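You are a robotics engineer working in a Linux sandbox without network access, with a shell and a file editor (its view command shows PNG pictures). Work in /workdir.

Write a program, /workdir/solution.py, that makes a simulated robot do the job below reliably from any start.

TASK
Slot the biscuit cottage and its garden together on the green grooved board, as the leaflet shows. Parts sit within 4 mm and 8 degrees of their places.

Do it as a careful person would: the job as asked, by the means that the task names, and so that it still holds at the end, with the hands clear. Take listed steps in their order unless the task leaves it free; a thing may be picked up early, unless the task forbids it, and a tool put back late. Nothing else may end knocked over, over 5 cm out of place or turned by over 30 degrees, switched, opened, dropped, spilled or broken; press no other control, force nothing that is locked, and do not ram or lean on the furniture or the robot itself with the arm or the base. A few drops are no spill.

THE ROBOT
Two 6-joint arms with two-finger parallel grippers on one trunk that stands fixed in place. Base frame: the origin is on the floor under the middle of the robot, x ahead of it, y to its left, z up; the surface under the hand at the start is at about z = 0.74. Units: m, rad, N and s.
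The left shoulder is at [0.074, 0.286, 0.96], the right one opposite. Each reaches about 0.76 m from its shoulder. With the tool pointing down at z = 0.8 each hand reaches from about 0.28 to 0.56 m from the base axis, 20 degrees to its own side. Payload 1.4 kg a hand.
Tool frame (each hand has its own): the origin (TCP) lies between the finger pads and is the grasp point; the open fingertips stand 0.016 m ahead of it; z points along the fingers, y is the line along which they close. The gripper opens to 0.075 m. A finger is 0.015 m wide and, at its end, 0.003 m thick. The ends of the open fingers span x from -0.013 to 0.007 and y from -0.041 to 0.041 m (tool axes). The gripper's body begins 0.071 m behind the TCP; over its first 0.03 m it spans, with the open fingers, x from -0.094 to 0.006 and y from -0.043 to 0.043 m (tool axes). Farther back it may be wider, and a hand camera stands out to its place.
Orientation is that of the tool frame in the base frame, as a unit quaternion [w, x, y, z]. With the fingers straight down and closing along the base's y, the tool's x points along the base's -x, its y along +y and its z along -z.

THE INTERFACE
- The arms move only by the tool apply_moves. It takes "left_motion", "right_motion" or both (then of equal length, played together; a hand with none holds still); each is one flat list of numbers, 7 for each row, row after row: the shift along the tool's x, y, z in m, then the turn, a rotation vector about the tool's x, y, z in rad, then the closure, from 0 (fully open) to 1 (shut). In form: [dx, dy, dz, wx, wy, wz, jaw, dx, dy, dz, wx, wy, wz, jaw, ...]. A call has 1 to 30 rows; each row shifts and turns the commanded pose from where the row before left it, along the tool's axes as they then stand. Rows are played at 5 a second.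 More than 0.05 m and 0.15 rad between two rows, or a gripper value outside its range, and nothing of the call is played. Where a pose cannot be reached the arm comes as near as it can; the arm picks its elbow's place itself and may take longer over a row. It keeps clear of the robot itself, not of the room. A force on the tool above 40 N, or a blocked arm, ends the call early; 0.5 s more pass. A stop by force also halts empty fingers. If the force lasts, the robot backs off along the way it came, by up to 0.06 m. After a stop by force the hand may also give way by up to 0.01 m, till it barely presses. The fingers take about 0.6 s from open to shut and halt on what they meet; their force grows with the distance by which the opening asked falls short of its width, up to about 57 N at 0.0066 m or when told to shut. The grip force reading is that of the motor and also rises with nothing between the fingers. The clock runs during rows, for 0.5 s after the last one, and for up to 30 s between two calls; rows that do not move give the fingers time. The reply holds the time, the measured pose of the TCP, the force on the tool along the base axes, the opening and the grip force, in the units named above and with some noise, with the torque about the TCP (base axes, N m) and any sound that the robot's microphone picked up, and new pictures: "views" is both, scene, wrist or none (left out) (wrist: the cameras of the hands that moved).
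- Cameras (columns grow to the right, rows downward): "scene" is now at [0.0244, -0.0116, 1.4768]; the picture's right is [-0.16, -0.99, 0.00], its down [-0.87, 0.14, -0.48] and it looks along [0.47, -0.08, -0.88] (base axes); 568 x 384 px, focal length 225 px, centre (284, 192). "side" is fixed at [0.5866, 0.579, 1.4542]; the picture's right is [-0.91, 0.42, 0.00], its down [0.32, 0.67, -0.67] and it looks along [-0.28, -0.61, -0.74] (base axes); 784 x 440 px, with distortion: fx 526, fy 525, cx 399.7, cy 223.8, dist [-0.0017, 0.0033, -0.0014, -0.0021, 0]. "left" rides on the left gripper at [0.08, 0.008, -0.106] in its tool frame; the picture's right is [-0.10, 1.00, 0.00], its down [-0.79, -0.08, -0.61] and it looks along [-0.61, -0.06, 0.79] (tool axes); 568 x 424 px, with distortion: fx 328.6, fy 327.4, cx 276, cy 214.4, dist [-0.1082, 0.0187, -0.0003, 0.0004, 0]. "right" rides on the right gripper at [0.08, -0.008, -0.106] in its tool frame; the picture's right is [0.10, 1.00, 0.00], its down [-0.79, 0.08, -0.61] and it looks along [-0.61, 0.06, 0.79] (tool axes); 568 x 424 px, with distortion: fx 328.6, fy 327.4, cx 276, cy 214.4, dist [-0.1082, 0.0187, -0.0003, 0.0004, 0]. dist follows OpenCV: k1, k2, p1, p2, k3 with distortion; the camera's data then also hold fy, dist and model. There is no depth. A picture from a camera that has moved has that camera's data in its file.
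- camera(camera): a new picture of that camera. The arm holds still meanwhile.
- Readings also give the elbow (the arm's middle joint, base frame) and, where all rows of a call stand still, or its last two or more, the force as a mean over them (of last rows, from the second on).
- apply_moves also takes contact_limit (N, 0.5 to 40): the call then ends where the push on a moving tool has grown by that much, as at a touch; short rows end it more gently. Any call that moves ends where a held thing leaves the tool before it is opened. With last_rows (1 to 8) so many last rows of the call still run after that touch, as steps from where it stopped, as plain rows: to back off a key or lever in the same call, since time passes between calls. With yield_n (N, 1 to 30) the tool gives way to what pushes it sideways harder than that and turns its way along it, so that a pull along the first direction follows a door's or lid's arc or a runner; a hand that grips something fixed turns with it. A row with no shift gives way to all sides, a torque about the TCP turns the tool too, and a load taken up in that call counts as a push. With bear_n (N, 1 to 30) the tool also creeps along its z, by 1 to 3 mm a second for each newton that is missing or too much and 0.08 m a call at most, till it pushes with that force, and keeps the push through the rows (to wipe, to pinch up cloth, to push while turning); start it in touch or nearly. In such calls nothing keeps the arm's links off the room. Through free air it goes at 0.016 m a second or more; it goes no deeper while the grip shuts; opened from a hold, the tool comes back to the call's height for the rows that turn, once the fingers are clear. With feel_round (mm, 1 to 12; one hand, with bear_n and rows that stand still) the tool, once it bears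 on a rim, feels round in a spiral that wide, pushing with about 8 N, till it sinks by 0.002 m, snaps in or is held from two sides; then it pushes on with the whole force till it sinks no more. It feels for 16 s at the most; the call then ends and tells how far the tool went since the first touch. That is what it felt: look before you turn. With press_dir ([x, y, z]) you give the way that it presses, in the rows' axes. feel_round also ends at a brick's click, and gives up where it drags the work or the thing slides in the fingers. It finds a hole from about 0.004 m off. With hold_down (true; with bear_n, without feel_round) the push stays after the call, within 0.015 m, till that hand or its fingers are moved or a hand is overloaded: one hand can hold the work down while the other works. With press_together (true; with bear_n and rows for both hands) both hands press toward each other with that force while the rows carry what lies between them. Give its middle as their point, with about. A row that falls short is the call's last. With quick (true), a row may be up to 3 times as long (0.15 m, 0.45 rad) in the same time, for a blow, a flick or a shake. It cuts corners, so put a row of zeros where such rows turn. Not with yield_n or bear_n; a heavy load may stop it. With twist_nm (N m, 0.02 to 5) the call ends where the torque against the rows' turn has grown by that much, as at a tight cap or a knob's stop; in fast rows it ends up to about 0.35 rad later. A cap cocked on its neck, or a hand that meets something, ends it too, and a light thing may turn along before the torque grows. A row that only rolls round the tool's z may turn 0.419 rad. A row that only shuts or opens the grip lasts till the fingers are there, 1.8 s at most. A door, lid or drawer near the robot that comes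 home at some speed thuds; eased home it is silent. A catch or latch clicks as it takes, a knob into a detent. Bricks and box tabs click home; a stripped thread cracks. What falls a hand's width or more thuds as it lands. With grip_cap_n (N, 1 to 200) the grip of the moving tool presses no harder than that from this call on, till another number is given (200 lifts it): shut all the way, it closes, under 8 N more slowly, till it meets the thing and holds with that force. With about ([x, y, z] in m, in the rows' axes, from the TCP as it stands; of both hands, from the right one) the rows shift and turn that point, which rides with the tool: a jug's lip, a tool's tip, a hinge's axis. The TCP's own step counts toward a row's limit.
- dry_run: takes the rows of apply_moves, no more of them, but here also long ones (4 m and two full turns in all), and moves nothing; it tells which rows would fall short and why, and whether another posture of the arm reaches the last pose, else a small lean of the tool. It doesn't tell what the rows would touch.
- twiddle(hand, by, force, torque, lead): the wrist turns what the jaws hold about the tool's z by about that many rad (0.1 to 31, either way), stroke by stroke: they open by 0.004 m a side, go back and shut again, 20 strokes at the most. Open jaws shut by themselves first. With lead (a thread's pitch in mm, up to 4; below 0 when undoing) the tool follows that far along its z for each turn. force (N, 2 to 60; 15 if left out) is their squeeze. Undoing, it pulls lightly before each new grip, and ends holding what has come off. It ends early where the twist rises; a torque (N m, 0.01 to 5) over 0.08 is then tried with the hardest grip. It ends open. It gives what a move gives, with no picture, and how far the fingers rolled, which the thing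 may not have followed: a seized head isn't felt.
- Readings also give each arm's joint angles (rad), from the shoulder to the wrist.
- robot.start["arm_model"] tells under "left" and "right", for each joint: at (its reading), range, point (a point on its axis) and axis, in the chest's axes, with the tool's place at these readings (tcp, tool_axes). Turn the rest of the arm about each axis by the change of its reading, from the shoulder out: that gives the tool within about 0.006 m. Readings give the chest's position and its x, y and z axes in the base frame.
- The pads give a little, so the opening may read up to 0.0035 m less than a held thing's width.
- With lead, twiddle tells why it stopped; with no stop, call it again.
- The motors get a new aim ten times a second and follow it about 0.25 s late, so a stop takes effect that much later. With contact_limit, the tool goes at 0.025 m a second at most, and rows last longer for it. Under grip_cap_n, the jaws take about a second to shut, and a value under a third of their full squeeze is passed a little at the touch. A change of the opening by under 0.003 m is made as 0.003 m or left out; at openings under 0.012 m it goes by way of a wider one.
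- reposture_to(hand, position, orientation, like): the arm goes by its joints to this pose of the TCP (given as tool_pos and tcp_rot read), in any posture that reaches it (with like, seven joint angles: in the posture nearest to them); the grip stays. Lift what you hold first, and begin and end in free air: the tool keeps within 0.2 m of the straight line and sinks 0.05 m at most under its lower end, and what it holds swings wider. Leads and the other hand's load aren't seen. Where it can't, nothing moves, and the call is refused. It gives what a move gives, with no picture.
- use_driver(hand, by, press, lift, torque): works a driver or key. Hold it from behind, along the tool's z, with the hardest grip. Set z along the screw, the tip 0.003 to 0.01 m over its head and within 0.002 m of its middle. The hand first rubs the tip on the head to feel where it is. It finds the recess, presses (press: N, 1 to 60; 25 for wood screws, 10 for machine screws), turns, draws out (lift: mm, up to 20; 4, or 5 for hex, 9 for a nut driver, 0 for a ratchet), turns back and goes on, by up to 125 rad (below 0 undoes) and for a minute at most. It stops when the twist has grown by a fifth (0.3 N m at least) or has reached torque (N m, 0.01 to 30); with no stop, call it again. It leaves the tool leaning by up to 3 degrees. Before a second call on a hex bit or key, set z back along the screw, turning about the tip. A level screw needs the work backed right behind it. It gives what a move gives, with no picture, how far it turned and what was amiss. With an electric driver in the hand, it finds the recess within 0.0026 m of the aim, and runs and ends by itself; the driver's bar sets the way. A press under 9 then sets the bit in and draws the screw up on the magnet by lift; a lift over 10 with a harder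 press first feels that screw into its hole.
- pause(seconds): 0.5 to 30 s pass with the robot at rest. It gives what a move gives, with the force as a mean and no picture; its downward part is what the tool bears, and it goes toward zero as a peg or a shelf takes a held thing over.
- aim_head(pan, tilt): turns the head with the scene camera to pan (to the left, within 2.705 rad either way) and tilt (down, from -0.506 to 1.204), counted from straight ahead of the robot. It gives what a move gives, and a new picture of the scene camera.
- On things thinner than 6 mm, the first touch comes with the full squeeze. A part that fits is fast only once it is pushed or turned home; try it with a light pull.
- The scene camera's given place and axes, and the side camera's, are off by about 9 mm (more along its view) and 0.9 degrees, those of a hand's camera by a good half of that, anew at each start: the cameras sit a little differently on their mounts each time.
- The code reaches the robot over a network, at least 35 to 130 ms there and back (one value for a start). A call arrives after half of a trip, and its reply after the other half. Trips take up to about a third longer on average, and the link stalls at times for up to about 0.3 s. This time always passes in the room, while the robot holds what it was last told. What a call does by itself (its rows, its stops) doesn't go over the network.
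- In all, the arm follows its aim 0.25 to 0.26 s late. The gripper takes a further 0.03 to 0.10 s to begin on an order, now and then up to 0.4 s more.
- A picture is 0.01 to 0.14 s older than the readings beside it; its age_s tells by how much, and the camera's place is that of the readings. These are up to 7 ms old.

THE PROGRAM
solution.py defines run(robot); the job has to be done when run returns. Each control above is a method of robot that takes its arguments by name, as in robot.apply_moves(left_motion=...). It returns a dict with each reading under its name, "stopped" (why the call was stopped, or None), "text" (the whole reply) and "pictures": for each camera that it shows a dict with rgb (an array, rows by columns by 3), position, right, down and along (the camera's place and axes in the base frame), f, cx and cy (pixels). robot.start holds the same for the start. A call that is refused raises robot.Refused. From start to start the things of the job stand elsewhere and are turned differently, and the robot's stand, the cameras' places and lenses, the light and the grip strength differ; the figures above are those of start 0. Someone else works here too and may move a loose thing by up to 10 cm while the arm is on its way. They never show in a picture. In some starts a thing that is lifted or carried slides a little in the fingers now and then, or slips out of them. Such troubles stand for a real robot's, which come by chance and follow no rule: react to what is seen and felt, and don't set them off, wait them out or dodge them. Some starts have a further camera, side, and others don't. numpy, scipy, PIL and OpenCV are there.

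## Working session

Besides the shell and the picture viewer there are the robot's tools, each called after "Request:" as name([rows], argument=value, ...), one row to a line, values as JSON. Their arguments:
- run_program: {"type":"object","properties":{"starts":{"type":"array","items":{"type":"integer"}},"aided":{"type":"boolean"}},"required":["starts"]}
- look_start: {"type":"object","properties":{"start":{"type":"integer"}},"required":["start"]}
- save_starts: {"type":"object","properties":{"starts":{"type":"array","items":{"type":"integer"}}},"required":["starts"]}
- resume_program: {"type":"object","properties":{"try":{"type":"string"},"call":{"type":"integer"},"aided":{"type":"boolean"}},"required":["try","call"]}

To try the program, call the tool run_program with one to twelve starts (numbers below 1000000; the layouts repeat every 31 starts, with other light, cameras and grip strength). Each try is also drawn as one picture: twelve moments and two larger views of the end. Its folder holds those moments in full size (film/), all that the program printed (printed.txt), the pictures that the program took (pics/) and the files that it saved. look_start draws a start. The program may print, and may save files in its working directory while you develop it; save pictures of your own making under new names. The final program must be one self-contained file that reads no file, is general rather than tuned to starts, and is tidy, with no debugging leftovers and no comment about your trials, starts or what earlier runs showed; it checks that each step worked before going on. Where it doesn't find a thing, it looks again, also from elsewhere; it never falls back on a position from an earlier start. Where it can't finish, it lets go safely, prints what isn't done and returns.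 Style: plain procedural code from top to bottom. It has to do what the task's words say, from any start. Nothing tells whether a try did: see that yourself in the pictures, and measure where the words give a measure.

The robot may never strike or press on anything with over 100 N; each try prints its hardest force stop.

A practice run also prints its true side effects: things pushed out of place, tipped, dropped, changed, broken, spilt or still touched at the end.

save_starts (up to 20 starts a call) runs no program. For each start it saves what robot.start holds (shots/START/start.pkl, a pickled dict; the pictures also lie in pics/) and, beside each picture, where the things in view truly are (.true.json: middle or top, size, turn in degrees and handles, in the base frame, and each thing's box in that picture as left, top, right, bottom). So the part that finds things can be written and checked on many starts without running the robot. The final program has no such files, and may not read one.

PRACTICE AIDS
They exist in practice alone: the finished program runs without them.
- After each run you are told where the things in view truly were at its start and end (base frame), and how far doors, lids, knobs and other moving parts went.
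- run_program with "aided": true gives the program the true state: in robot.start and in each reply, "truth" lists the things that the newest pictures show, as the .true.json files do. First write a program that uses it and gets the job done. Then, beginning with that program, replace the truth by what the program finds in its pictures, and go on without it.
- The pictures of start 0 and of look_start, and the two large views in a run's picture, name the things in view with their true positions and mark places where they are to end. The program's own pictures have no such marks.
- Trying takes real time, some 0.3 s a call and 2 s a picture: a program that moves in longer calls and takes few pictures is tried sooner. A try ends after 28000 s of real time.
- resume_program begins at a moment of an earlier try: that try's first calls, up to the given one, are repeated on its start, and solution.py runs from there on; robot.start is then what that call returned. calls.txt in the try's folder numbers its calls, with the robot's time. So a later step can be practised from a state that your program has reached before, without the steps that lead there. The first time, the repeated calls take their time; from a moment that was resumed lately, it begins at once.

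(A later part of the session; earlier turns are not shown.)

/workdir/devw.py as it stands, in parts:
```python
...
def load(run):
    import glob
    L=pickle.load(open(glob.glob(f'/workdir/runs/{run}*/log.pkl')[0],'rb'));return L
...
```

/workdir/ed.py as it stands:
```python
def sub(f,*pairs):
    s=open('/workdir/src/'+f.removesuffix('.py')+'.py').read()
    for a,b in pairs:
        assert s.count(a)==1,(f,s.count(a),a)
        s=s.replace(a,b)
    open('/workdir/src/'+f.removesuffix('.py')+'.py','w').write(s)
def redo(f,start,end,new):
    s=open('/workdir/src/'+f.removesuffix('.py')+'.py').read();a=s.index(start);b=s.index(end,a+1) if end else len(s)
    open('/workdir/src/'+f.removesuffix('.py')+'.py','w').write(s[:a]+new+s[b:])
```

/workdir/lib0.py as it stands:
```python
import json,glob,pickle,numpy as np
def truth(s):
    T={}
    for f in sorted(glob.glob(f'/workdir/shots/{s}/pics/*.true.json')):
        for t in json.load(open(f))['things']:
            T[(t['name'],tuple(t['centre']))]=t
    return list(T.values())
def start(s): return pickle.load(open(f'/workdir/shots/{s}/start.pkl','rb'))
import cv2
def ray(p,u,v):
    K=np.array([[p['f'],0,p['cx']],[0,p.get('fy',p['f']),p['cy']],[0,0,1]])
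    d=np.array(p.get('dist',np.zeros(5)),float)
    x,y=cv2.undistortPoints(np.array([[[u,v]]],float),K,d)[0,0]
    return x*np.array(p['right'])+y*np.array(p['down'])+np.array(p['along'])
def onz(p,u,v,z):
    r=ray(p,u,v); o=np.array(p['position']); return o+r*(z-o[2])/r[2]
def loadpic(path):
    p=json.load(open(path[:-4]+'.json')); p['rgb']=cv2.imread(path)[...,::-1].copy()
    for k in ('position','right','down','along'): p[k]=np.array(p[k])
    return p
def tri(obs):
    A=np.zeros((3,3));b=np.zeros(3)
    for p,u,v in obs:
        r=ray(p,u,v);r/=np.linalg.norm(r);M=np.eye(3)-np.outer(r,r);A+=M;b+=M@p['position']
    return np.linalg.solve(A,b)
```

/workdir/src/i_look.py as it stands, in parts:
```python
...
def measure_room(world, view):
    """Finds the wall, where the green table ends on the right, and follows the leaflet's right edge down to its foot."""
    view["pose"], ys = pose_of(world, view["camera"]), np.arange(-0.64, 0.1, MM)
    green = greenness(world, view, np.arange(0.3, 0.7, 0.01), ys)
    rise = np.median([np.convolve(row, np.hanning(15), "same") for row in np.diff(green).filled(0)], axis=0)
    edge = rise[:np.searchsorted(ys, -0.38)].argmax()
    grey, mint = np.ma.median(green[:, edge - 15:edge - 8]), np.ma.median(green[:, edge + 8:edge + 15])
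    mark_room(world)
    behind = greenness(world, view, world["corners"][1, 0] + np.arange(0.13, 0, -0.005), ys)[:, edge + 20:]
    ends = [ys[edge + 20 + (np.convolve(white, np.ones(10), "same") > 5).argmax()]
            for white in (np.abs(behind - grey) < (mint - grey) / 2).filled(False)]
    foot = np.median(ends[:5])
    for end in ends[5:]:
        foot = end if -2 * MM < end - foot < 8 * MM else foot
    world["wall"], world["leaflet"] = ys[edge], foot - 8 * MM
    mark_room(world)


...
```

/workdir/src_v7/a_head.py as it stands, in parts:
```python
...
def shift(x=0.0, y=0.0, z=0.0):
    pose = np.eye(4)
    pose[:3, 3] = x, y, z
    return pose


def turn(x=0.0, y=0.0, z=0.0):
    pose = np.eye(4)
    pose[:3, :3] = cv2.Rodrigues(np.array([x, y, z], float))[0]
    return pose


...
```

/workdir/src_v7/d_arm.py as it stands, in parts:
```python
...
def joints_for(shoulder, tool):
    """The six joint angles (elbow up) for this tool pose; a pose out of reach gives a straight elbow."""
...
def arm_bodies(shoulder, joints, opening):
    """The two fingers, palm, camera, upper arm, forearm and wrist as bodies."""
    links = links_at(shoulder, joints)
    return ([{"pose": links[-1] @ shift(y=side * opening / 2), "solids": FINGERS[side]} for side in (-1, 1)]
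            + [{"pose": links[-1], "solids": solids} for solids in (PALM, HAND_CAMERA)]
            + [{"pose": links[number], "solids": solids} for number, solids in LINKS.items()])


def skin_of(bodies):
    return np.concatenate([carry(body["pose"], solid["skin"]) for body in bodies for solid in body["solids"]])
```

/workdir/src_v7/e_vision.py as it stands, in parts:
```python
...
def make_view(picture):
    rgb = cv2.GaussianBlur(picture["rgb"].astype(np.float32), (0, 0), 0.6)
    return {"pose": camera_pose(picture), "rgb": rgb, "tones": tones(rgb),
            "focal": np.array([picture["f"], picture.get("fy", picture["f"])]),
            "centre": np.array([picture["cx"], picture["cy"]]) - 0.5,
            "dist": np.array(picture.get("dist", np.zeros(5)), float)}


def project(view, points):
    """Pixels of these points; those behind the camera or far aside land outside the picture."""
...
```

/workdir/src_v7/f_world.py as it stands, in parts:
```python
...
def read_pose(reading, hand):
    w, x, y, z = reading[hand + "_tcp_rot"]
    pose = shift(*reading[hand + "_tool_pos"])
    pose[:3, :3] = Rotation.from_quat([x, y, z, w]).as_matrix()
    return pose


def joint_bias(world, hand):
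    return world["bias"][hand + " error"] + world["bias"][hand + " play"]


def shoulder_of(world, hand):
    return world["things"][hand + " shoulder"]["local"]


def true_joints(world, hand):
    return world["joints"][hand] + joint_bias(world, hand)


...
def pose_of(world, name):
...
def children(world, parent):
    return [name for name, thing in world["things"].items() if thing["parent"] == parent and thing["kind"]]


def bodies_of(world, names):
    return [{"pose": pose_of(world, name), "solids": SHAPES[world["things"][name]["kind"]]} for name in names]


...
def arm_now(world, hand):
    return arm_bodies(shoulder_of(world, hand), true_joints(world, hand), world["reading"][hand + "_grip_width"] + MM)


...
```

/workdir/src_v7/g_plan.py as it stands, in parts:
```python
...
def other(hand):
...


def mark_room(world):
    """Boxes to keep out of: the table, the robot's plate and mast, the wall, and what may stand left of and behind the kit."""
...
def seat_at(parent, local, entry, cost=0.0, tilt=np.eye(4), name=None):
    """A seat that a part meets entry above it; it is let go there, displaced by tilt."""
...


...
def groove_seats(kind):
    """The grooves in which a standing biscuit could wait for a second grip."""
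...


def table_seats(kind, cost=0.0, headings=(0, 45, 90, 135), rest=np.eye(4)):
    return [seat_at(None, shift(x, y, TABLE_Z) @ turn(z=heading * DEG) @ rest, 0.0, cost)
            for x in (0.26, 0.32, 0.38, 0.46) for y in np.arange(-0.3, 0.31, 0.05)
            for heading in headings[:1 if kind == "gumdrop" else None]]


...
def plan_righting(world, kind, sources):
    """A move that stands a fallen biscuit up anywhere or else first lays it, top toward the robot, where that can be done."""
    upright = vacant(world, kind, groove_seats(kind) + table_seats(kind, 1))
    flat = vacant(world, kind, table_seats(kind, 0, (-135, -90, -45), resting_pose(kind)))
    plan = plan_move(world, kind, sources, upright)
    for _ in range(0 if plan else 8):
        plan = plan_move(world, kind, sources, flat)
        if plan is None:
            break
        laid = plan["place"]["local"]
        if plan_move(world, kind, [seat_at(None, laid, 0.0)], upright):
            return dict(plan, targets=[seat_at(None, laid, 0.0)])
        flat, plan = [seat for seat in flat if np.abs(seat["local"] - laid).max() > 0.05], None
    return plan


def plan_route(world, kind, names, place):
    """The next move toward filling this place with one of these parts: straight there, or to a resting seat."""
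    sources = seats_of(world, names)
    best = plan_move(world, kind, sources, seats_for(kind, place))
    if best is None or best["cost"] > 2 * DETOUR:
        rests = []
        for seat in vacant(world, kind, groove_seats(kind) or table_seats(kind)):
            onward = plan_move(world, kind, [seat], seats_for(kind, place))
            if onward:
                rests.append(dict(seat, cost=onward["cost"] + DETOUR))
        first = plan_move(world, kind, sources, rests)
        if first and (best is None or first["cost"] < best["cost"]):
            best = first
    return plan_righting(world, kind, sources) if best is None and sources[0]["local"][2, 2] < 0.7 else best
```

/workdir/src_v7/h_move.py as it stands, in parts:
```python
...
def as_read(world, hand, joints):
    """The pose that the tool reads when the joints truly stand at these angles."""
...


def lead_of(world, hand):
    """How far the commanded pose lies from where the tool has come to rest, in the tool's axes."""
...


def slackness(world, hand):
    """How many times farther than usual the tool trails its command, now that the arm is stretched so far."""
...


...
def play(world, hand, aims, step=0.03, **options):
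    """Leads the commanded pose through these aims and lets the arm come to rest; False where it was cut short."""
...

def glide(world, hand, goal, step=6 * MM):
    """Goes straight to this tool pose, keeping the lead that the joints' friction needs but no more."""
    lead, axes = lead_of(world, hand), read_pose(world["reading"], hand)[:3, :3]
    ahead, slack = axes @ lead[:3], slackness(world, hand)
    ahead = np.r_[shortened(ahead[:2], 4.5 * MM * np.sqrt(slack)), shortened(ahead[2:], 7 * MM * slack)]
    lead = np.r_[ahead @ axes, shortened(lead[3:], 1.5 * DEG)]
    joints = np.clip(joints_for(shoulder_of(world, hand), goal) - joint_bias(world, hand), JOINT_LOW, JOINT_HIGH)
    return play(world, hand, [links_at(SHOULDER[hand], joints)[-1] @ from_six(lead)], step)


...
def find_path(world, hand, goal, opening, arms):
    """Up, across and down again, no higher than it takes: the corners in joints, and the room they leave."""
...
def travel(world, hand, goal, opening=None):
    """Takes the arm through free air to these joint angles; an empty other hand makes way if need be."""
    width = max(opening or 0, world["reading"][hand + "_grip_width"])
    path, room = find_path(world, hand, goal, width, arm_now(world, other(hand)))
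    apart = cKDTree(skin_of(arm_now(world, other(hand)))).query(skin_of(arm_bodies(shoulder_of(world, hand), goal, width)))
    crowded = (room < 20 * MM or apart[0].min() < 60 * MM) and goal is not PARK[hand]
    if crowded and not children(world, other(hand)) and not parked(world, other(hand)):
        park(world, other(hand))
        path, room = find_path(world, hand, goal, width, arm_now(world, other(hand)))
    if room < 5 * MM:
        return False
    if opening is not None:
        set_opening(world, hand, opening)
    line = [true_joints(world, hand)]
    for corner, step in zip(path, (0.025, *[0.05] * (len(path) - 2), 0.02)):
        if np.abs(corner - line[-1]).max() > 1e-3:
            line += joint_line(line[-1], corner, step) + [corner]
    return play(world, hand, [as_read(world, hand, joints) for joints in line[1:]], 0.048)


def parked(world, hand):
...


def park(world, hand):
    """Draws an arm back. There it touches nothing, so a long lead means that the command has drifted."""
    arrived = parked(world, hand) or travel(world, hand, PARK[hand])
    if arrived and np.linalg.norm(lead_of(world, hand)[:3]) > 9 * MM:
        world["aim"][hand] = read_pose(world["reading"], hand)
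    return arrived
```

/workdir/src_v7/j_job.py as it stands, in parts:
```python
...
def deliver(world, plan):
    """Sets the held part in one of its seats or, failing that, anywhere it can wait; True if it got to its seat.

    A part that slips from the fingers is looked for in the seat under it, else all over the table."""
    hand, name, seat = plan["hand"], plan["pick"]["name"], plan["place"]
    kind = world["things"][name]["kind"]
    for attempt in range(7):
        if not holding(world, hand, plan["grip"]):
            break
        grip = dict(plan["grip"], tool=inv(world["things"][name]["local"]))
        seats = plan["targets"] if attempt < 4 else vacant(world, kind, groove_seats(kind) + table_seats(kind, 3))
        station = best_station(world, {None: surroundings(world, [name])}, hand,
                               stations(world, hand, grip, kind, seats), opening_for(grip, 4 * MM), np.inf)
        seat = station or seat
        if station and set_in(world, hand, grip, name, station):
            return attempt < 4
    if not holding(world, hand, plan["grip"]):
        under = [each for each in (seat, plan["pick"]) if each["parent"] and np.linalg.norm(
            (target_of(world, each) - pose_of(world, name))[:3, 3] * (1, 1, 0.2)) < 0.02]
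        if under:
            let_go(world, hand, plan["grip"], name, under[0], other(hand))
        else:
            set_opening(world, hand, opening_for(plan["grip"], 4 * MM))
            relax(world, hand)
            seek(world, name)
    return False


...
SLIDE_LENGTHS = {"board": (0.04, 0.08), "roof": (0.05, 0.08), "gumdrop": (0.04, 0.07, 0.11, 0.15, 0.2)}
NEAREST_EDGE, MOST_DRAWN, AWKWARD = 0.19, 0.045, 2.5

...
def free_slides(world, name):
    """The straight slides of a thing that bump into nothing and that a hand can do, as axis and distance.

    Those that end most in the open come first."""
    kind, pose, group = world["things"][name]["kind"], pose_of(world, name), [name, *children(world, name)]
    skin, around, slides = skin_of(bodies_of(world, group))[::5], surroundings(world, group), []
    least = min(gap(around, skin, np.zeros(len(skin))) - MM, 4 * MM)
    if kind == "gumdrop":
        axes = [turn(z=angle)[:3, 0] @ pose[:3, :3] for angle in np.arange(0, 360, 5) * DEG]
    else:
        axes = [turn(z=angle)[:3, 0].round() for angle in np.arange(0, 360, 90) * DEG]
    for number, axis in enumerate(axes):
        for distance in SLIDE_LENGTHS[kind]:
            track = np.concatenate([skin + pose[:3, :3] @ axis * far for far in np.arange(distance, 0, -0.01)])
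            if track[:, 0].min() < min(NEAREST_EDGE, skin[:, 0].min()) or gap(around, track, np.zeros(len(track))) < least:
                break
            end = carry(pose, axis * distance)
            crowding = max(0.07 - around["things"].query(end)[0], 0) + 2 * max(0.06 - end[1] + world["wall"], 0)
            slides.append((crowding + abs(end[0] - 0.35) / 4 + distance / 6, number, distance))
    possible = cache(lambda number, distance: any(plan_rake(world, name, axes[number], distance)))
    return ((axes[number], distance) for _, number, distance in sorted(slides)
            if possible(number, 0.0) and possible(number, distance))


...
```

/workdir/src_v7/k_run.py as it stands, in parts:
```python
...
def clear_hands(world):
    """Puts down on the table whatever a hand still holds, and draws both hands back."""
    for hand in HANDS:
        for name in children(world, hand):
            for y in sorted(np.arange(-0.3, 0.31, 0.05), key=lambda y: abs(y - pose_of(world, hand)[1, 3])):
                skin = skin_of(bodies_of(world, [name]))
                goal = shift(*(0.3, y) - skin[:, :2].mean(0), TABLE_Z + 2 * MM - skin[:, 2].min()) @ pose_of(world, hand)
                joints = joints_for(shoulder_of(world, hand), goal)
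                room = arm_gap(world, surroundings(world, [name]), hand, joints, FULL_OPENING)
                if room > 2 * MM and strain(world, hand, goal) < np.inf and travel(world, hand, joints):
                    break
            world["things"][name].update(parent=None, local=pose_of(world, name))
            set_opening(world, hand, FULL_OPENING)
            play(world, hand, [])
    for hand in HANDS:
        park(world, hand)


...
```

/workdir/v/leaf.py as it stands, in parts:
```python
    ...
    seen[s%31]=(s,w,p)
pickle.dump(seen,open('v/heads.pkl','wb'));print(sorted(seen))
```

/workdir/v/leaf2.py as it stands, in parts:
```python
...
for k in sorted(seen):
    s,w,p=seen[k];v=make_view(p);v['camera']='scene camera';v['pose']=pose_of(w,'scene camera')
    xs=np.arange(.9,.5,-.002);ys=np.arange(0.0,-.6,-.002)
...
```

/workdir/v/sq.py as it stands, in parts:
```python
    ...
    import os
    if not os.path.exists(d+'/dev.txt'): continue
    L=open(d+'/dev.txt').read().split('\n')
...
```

View /workdir/runs/052_start105/film.png

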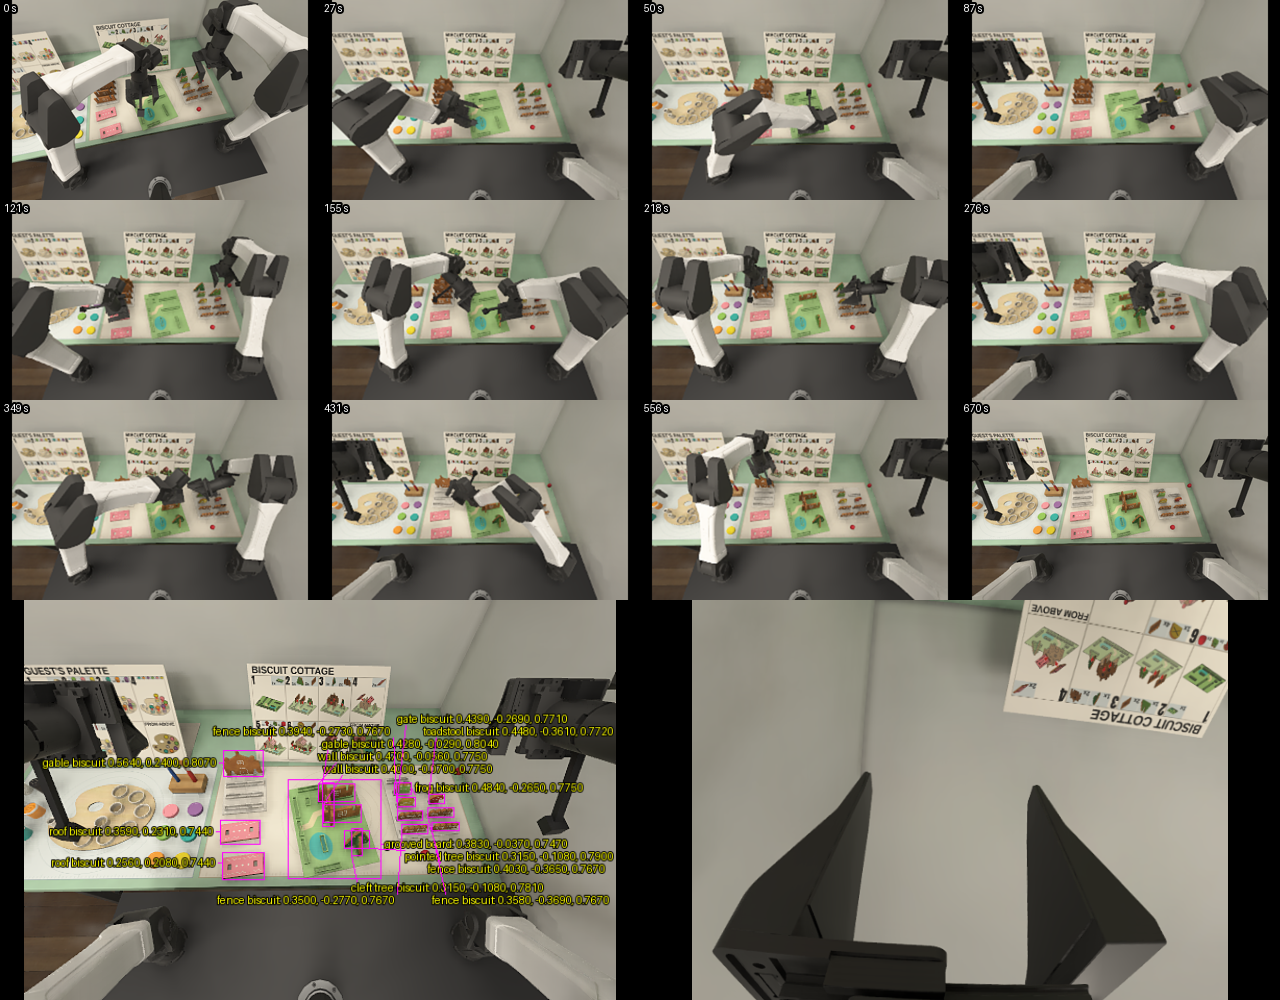

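```bash
cd /workdir && cat > v/pics.py <<'EOF'
import cv2,numpy as np,glob,sys
ims=[]
for n in sys.argv[2:]:
    f=glob.glob(f'/workdir/runs/{sys.argv[1]}*/pics/{int(n):03d}_*.png')[0];im=cv2.imread(f);im=im if 'scene' in f else im[::-1,::-1];im=cv2.resize(im,(500,374)).copy();cv2.putText(im,f.split('/')[-1][:-4],(5,20),0,.7,(0,255,255),2);ims.append(im)
while len(ims)%3: ims.append(ims[0]*0)
cv2.imwrite('/workdir/v/o.png',np.vstack([np.hstack(ims[i:i+3]) for i in range(0,len(ims),3)]))
EOF
python3 v/pics.py 052_start105 198 236 238 252 254 256 260 262 264;  sed -n '185,216p' runs/052_start105/calls.txt | awk '{printf "%s:%d%s ", $1,$2,substr($4,1,1)}'; sed -n 110,201p src/f_world.py
```

```text
185:353c 186:354a 187:355a 188:356a 189:357a 190:359a 191:360a 192:361a 193:362a 194:363a 195:365a 196:366a 197:367a 198:368a 199:369a 200:370a 201:370c 202:371a 203:373a 204:373c 205:380a 206:380c 207:382a 208:383a 209:384a 210:386a 211:387a 212:388a 213:390a 214:397a 215:398a 216:401a     """How a thing moves, in this frame, with each of the filter's unknowns."""
    rates = np.zeros((6, len(world["cov"])))
    while name in world["things"]:
        rates[:, world["slots"][name]] = adjoint(inv(frame) @ pose_of(world, name))
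        name = world["things"][name]["parent"]
    if name in HANDS:
        links = links_at(shoulder_of(world, name), true_joints(world, name))
        rates[:, world["slots"][name + " shoulder"]] = adjoint(inv(frame) @ shoulder_of(world, name))
        screws = np.transpose([adjoint(inv(frame) @ link)[:, 3 + axis] for link, axis in zip(links, JOINT_AXES)])
        rates[:, world["slots"][name + " error"]] = rates[:, world["slots"][name + " play"]] = screws
    return rates


def children(world, parent):
    return [name for name, thing in world["things"].items() if thing["parent"] == parent and thing["kind"]]


def bodies_of(world, names):
    return [{"pose": pose_of(world, name), "solids": SHAPES[world["things"][name]["kind"]]} for name in names]


def all_but(world, names):
    return [name for name, thing in world["things"].items() if thing["kind"] and name not in names]


def arm_now(world, hand):
    return arm_bodies(shoulder_of(world, hand), true_joints(world, hand), world["reading"][hand + "_grip_width"] + MM)


def occluders(world, camera, names):
    """Everything but these things that may stand in the camera's way."""
    bodies = bodies_of(world, all_but(world, names))
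    for hand in HANDS:
        bodies += arm_now(world, hand)[:3 if camera == hand + " camera" else None]
    return bodies


def own_axes(world, name, cov):
    """A covariance in a thing's own axes, from one given at the tool that holds it, or else in the room's axes."""
    parent, pose = world["things"][name]["parent"], pose_of(world, name)
    turned = adjoint(inv(pose) @ (pose_of(world, parent) if parent in HANDS else shift(*pose[:3, 3])))
    return turned @ cov @ turned.T


def showing(world, name):
    """What a thing is known by: itself and what stands on it, but a white rack on the white mat by its parts alone."""
    return [name] * (name not in RACK_GROOVES) + children(world, name) or [name]


def track(world, view, name, slacks=()):
    """Matches a thing to the picture and, if it fits, learns from that.

    Each slack is a way in which the thing may have been displaced; one is taken only if it fits far
    better, and none for a biscuit seen edge on. Returns the share of edges that match, or None where
    the thing is out of sight."""
    view["pose"], frame, group = pose_of(world, view["camera"]), pose_of(world, name), showing(world, name)
    movers, others = bodies_of(world, group), occluders(world, view["camera"], group)
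    rates = rates_of(world, name, frame) - rates_of(world, view["camera"], frame)
    sight = carry(inv(frame), view["pose"][:3, 3])
    known = rates @ world["cov"] @ rates.T + FIT_ERROR
    known[:3, :3] += np.outer(sight, sight) * SIZE_ERROR ** 2
    if world["things"][name]["kind"] in HALF_OUTLINES and abs(unit(sight)[1]) < 0.3:
        known, slacks = known + EDGE_ON_ERROR, ()
    best = None
    for slack, enough in zip([np.zeros((6, 6))] + [own_axes(world, name, slack) for slack in slacks], ENOUGH):
        result = fit(view, movers, others, frame, known + slack)
        if result and (best is None or result["share"] > CLEARLY_BETTER * best["share"]):
            best = dict(result, slack=slack)
        if best and best["share"] > enough:
            break
    if best is None or best["count"] < 12:
        return None
    if best["share"] >= GOOD_SHARE:
        loosen(world, name, best["slack"])
        prior = known + best["slack"]
        gain = world["cov"] @ rates.T @ np.linalg.inv(prior)
        world["cov"] -= gain @ (prior - best["cov"]) @ gain.T
        change = gain @ best["six"]
        for key, slot in world["slots"].items():
            if key in world["bias"]:
                world["bias"][key] += change[slot]
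            elif key in world["things"]:
                world["things"][key]["local"] = world["things"][key]["local"] @ from_six(change[slot])
    return best["share"]


def put_rack(world, rack, pose, cov):
    put(world, rack, rack, None, pose, cov)
    for number, (kind, x, y, heading) in enumerate(RACK_GROOVES[rack]):
        put(world, f"{kind} {number + 1}", kind, rack, spot(x, y, RACK_TOP, heading), GROOVE_PLAY)
```

View /workdir/v/o.png

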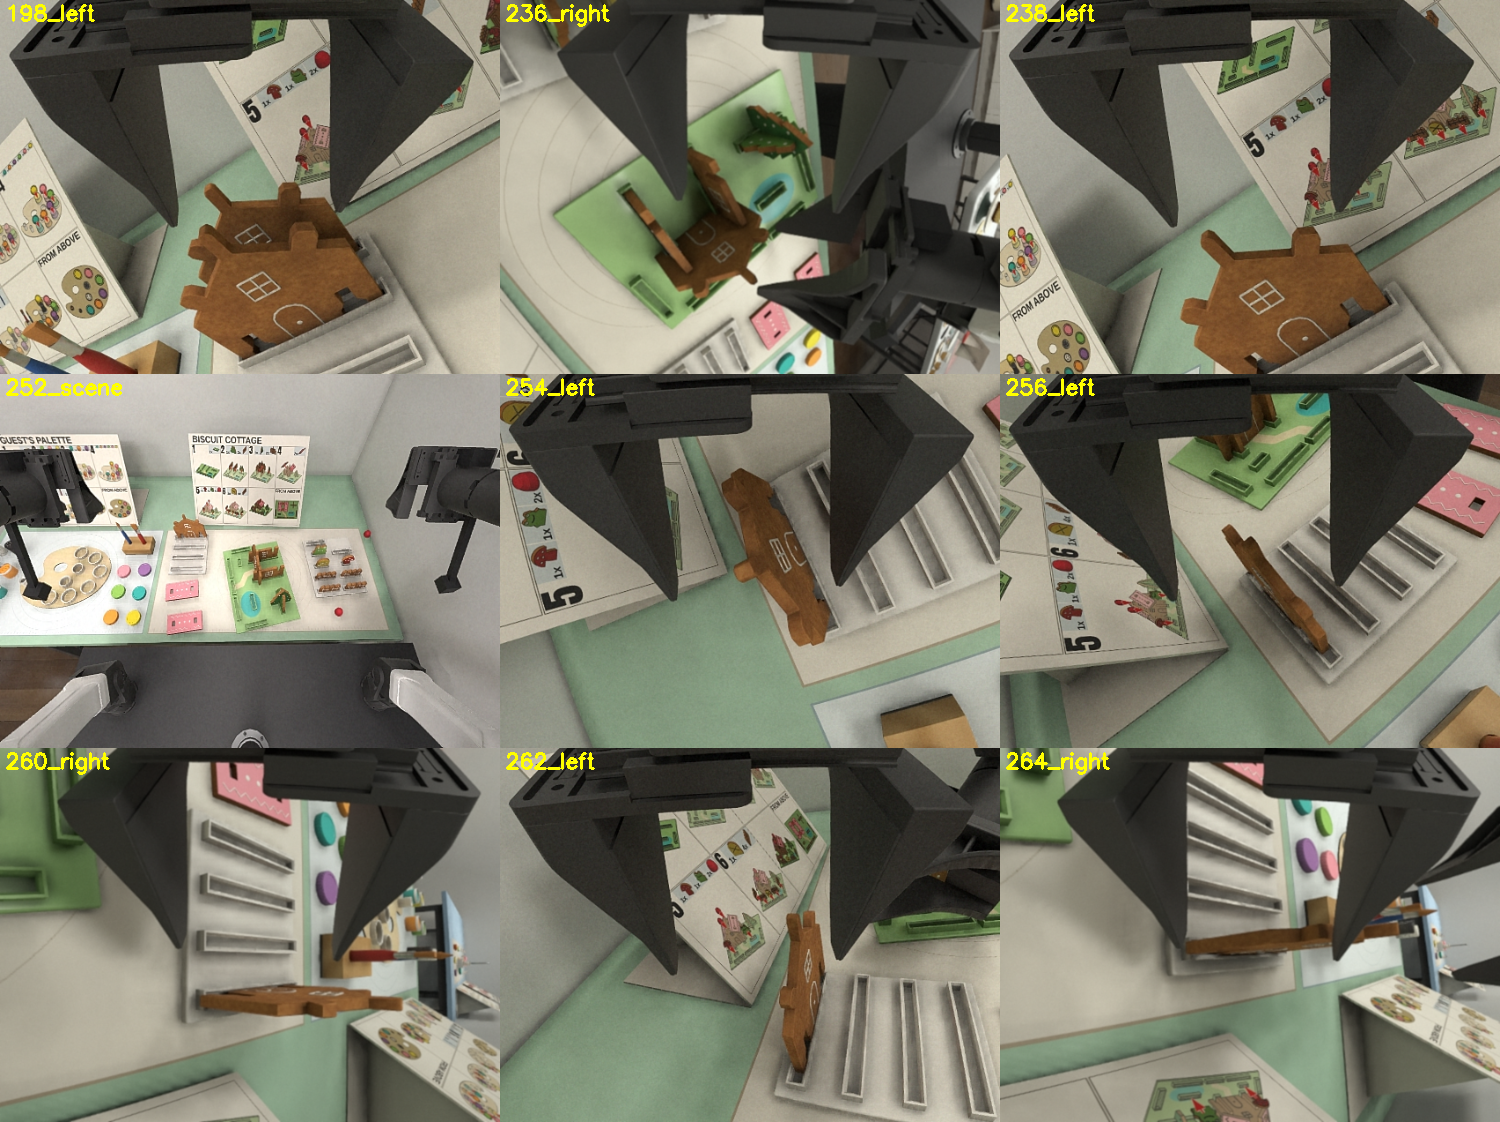

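```bash
cd /workdir && for f in runs/*/dev.txt; do if ! grep -q DROP $f; then grep -H -E "held thing left|SEEK (roof|gable|wall|fence|frog|toad|gate|cleft|pointed|gumdrop)|sought .* (roof|gable|wall|fence|frog|toad|gate|cleft|pointed|gumdrop)" $f | sed 's#runs/##;s#/dev.txt##;s/  */ /g;s/apply_moves stopped//;s/; the comm.*//' | cut -c1-110 | head -5; fi; done | tail -50; ls runs/*/dev.txt | wc -l;  grep -l "END t" runs/*/dev.txt | wc -l
```

```text
019_start0:1120 SEEK roof 2 [309. 290. 740.] call 428
019_start0:1129 sought True roof 2 [328. 231. 740.]
019_start0:1808 !! call 720  in row 5 (right hand): the held thing left the tool
019_start11: 99 SEEK gumdrop 2 [600. 395. 740.] call 38
019_start11: 237 sought True gumdrop 2 [ 479. -481. 740.]
019_start11: 312 !! call 118  in row 5 (left hand): the held thing left the tool
019_start11: 626 !! call 268  in row 4 (left hand): the held thing left the tool
019_start12: 125 SEEK gumdrop 2 [540. 407. 740.] call 41
019_start12: 249 sought False gumdrop 2 [400. 0. 0.]
019_start2:1508 !! call 569  in row 2 (left hand): the held thing left the tool
019_start21: 108 SEEK gumdrop 2 [504. 413. 740.] call 38
019_start21: 236 sought True gumdrop 2 [ 387. -477. 740.]
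030_start21: 117 SEEK gumdrop 2 [400. 0. 0.] call 39
030_start21: 156 sought False gumdrop 2 [400. 0. 0.]
030_start43: 122 SEEK gumdrop 2 [ 705. -146. 740.] call 39
030_start43: 228 sought False gumdrop 2 [400. 0. 0.]
030_start56:1134 !! call 530  in row 18 (right hand): the held thing left the tool
030_start56:1135 SEEK gumdrop 2 [ 441. -347. 826.] call 531
030_start56:1142 sought True gumdrop 2 [ 468. -375. 740.]
030_start9: 904 !! call 456  in row 2 (right hand): the held thing left the tool
031_start56: 997 !! call 531  in row 5 (right hand): the held thing left the tool
032_start56: 37 !! call 531  in row 5 (right hand): the held thing left the tool
035_start43: 642 SEEK roof 2 [ 447. -122. 821.] call 269
035_start43: 657 sought True roof 2 [ 518. -106. 740.]
035_start49: 863 SEEK roof 1 [456. 68. 821.] call 396
035_start49:1138 sought False roof 1 [400. 0. 0.]
035_start52:1167 !! call 459  in row 4 (right hand): the held thing left the tool
035_start52:1257 !! call 489  in row 3 (right hand): the held thing left the tool
035_start59: 983 !! call 417  in row 3 (right hand): the held thing left the tool
035_start59:1060 !! call 444  in row 3 (right hand): the held thing left the tool
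035_start60: 824 SEEK gumdrop 1 [ 348. -258. 740.] call 367
035_start60: 834 sought True gumdrop 1 [ 293. -342. 740.]
037_start50: 907 !! call 450  in row 2 (left hand): the held thing left the tool
037_start74:1270 !! call 562  in row 3 (left hand): the held thing left the tool
037_start74:1273 !! call 564  in row 3 (left hand): the held thing left the tool
037_start74:1275 !! call 566  in row 3 (left hand): the held thing left the tool
037_start74:1346 !! call 599  in row 3 (right hand): the held thing left the tool
037_start88: 563 !! call 278  in row 21 (left hand): the held thing left the tool
037_start88: 564 SEEK roof 1 [469. 63. 861.] call 279
037_start88: 574 sought True roof 1 [446. 99. 740.]
053_start105: 586 !! call 311  in row 5 (left hand): the held thing left the tool
053_start105: 587 SEEK roof 2 [340. 238. 759.] call 312
053_start105: 600 sought True roof 2 [339. 238. 740.]
053_start110: 563 !! call 303  in row 10 (left hand): the held thing left the tool
053_start110: 563 SEEK roof 1 [489. 207. 818.] call 304
053_start110: 572 sought True roof 1 [483. 248. 740.]
59
44
```

```bash
cd /workdir && python3 - <<'EOF'
from ed import *
sub('h_move',
('''def glide(world, hand, goal, step=6 * MM):
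    """Goes straight to this tool pose, keeping the lead that the joints' friction needs but no more."""
    lead,''','''def make_way(world, hand, joints, least):
    """Parks the other hand, if it is empty and this arm would come so near it, as the arms truly stand or as they read."""
    stands = {hand: joints, other(hand): true_joints(world, other(hand))}
    true = [arm_bodies(shoulder_of(world, each), stands[each], FULL_OPENING) for each in HANDS]
    read = [arm_bodies(SHOULDER[each], stands[each] - joint_bias(world, each), FULL_OPENING) for each in HANDS]
    if not children(world, other(hand)) and any(
            cKDTree(skin_of(left)).query(skin_of(right), distance_upper_bound=least)[0].min() < least for left, right in (true, read)):
        park(world, other(hand))


def glide(world, hand, goal, step=6 * MM):
    """Goes straight to this tool pose, keeping the lead that the joints' friction needs but no more."""
    make_way(world, hand, joints_for(shoulder_of(world, hand), goal), 22 * MM)
    lead,'''),
('''    path, room = find_path(world, hand, goal, width, arm_now(world, other(hand)))
    apart = cKDTree(skin_of(arm_now(world, other(hand)))).query(skin_of(arm_bodies(shoulder_of(world, hand), goal, width)))
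    crowded = (room < 20 * MM or apart[0].min() < 60 * MM) and goal is not PARK[hand]
    if crowded and not children(world, other(hand)) and not parked(world, other(hand)):
''','''    if goal is not PARK[hand]:
        make_way(world, hand, goal, 60 * MM)
    path, room = find_path(world, hand, goal, width, arm_now(world, other(hand)))
    if room < 20 * MM and goal is not PARK[hand] and not children(world, other(hand)) and not parked(world, other(hand)):
'''),
('''    return play(world, hand, [as_read(world, hand, joints) for joints in line[1:]], 0.048)
''','''    arrived = play(world, hand, [as_read(world, hand, joints) for joints in line[1:]], 0.048)
    if np.linalg.norm(lead_of(world, hand)[:3]) > 10 * MM * slackness(world, hand):
        world["aim"][hand] = read_pose(world["reading"], hand)
    return arrived
'''),
('''    """Takes the arm through free air to these joint angles; an empty other hand makes way if need be."""''',
'''    """Takes the arm through free air to these joint angles; an empty other hand makes way if need be.

    Nothing holds the tool back there, so a long lead at the end means that the command has drifted."""'''),
)
redo('h_move','def park(',None,'''def park(world, hand):
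    return parked(world, hand) or travel(world, hand, PARK[hand])
''')
sub('g_plan',
('''def table_seats(kind, cost=0.0, headings=(0, 45, 90, 135), rest=np.eye(4)):
    return [seat_at(None, shift(x, y, TABLE_Z) @ turn(z=heading * DEG) @ rest, 0.0, cost)
            for x in (0.26, 0.32, 0.38, 0.46) for y in np.arange(-0.3, 0.31, 0.05)''',
'''def table_seats(world, kind, cost=0.0, headings=(0, 45, 90, 135), rest=np.eye(4)):
    return [seat_at(None, shift(world["front"] + x, y, TABLE_Z) @ turn(z=heading * DEG) @ rest, 0.0, cost)
            for x in (0.05, 0.1, 0.15, 0.22) for y in np.arange(-0.3, 0.31, 0.05)'''),
('groove_seats(kind) + table_seats(kind, 1)','groove_seats(kind) + table_seats(world, kind, 1)'),
('table_seats(kind, 0, (-135','table_seats(world, kind, 0, (-135'),
('groove_seats(kind) or table_seats(kind)','groove_seats(kind) or table_seats(world, kind)'))
sub('j_job',('table_seats(kind, 3)','table_seats(world, kind, 3)'),
('NEAREST_EDGE, MOST_DRAWN, AWKWARD = 0.19, 0.045, 2.5','MOST_DRAWN, AWKWARD = 0.045, 2.5'),
('min(NEAREST_EDGE, skin[:, 0].min())','min(world["front"], skin[:, 0].min())'))
sub('k_run',('goal = shift(*(0.3, y) - skin','goal = shift(*(world["front"] + 0.08, y) - skin'))
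sub('i_look',('''    mark_room(world)
    return found
''','''    mark_room(world)
    world["front"] = skin_of(bodies_of(world, children(world, None)))[:, 0].min()
    return found
'''))
EOF
grep -n "front\|table_seats" src/*.py | cut -c1-140; cat > v/front.py <<'EOF'
import sys,glob; sys.path.insert(0,'/workdir')
from devw import *
seen=pickle.load(open('v/heads.pkl','rb'));ims=[]
for k in sorted(seen):
    s,w,p=seen[k];v=make_view(p);v['camera']='scene camera';v['pose']=pose_of(w,'scene camera')
    xs=np.arange(.42,.12,-.002);ys=np.arange(0.34,-.52,-.003)
    g=np.stack(np.meshgrid(xs,ys,[TABLE_Z],indexing='ij'),-1)[:,:,0];px=project(v,g.reshape(-1,3)).reshape(len(xs),len(ys),2).astype('f4')
    im=cv2.remap(p['rgb'],px[...,0],px[...,1],cv2.INTER_LINEAR)[:,:,::-1].copy()
    fr=skin_of(bodies_of(w,children(w,None)))[:,0].min()
    cv2.line(im,(0,int((.42-fr)/.002)),(300,int((.42-fr)/.002)),(0,0,255),1)
    cv2.putText(im,'%d %.0f'%(s,fr*1e3),(200,145),0,.5,(0,255,255),1);ims.append(im)
while len(ims)%5: ims.append(ims[0]*0)
cv2.imwrite('v/o.png',np.vstack([np.hstack(ims[i:i+5]) for i in range(0,len(ims),5)]))
EOF
python3 v/front.py
```

```text
src/b_solids.py:100:    front = ((eye[:2] - a) * out).sum(1)
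src/b_solids.py:102:    far = -front / np.minimum(rate, -1e-12)
src/b_solids.py:105:    met = (front > 0) & (along >= 0) & (along <= ((b - a) ** 2).sum(1)) & (level >= low) & (level <= high)
src/g_plan.py:242:def table_seats(world, kind, cost=0.0, headings=(0, 45, 90, 135), rest=np.eye(4)):
src/g_plan.py:243:    return [seat_at(None, shift(world["front"] + x, y, TABLE_Z) @ turn(z=heading * DEG) @ rest, 0.0, cost)
src/g_plan.py:262:    upright = vacant(world, kind, groove_seats(kind) + table_seats(world, kind, 1))
src/g_plan.py:263:    flat = vacant(world, kind, table_seats(world, kind, 0, (-135, -90, -45), resting_pose(kind)))
src/g_plan.py:282:        for seat in vacant(world, kind, groove_seats(kind) or table_seats(world, kind)):
src/i_look.py:282:    world["front"] = skin_of(bodies_of(world, children(world, None)))[:, 0].min()
src/j_job.py:252:        seats = plan["targets"] if attempt < 4 else vacant(world, kind, groove_seats(kind) + table_seats(world, kind, 3))
src/j_job.py:292:        front = axis * ahead.max() + across * (touch @ across) + UP * floor
src/j_job.py:297:                yield shift(*point + 2.5 * MM * UP - RAKE_SLACK[kind] * axis - front) @ tool, cost + abs(point @ across) / 
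src/j_job.py:299:            yield shift(*3 * MM * UP - front) @ tool, cost
src/j_job.py:301:            yield shift(*3 * MM * UP - RAKE_SLACK[kind] * axis - front) @ tool, cost + heading % 180 / 200
src/j_job.py:366:            if track[:, 0].min() < min(world["front"], skin[:, 0].min()) or gap(around, track, np.zeros(len(track))) < leas
src/k_run.py:62:                goal = shift(*(world["front"] + 0.08, y) - skin[:, :2].mean(0), TABLE_Z + 2 * MM - skin[:, 2].min()) @ pose_
```

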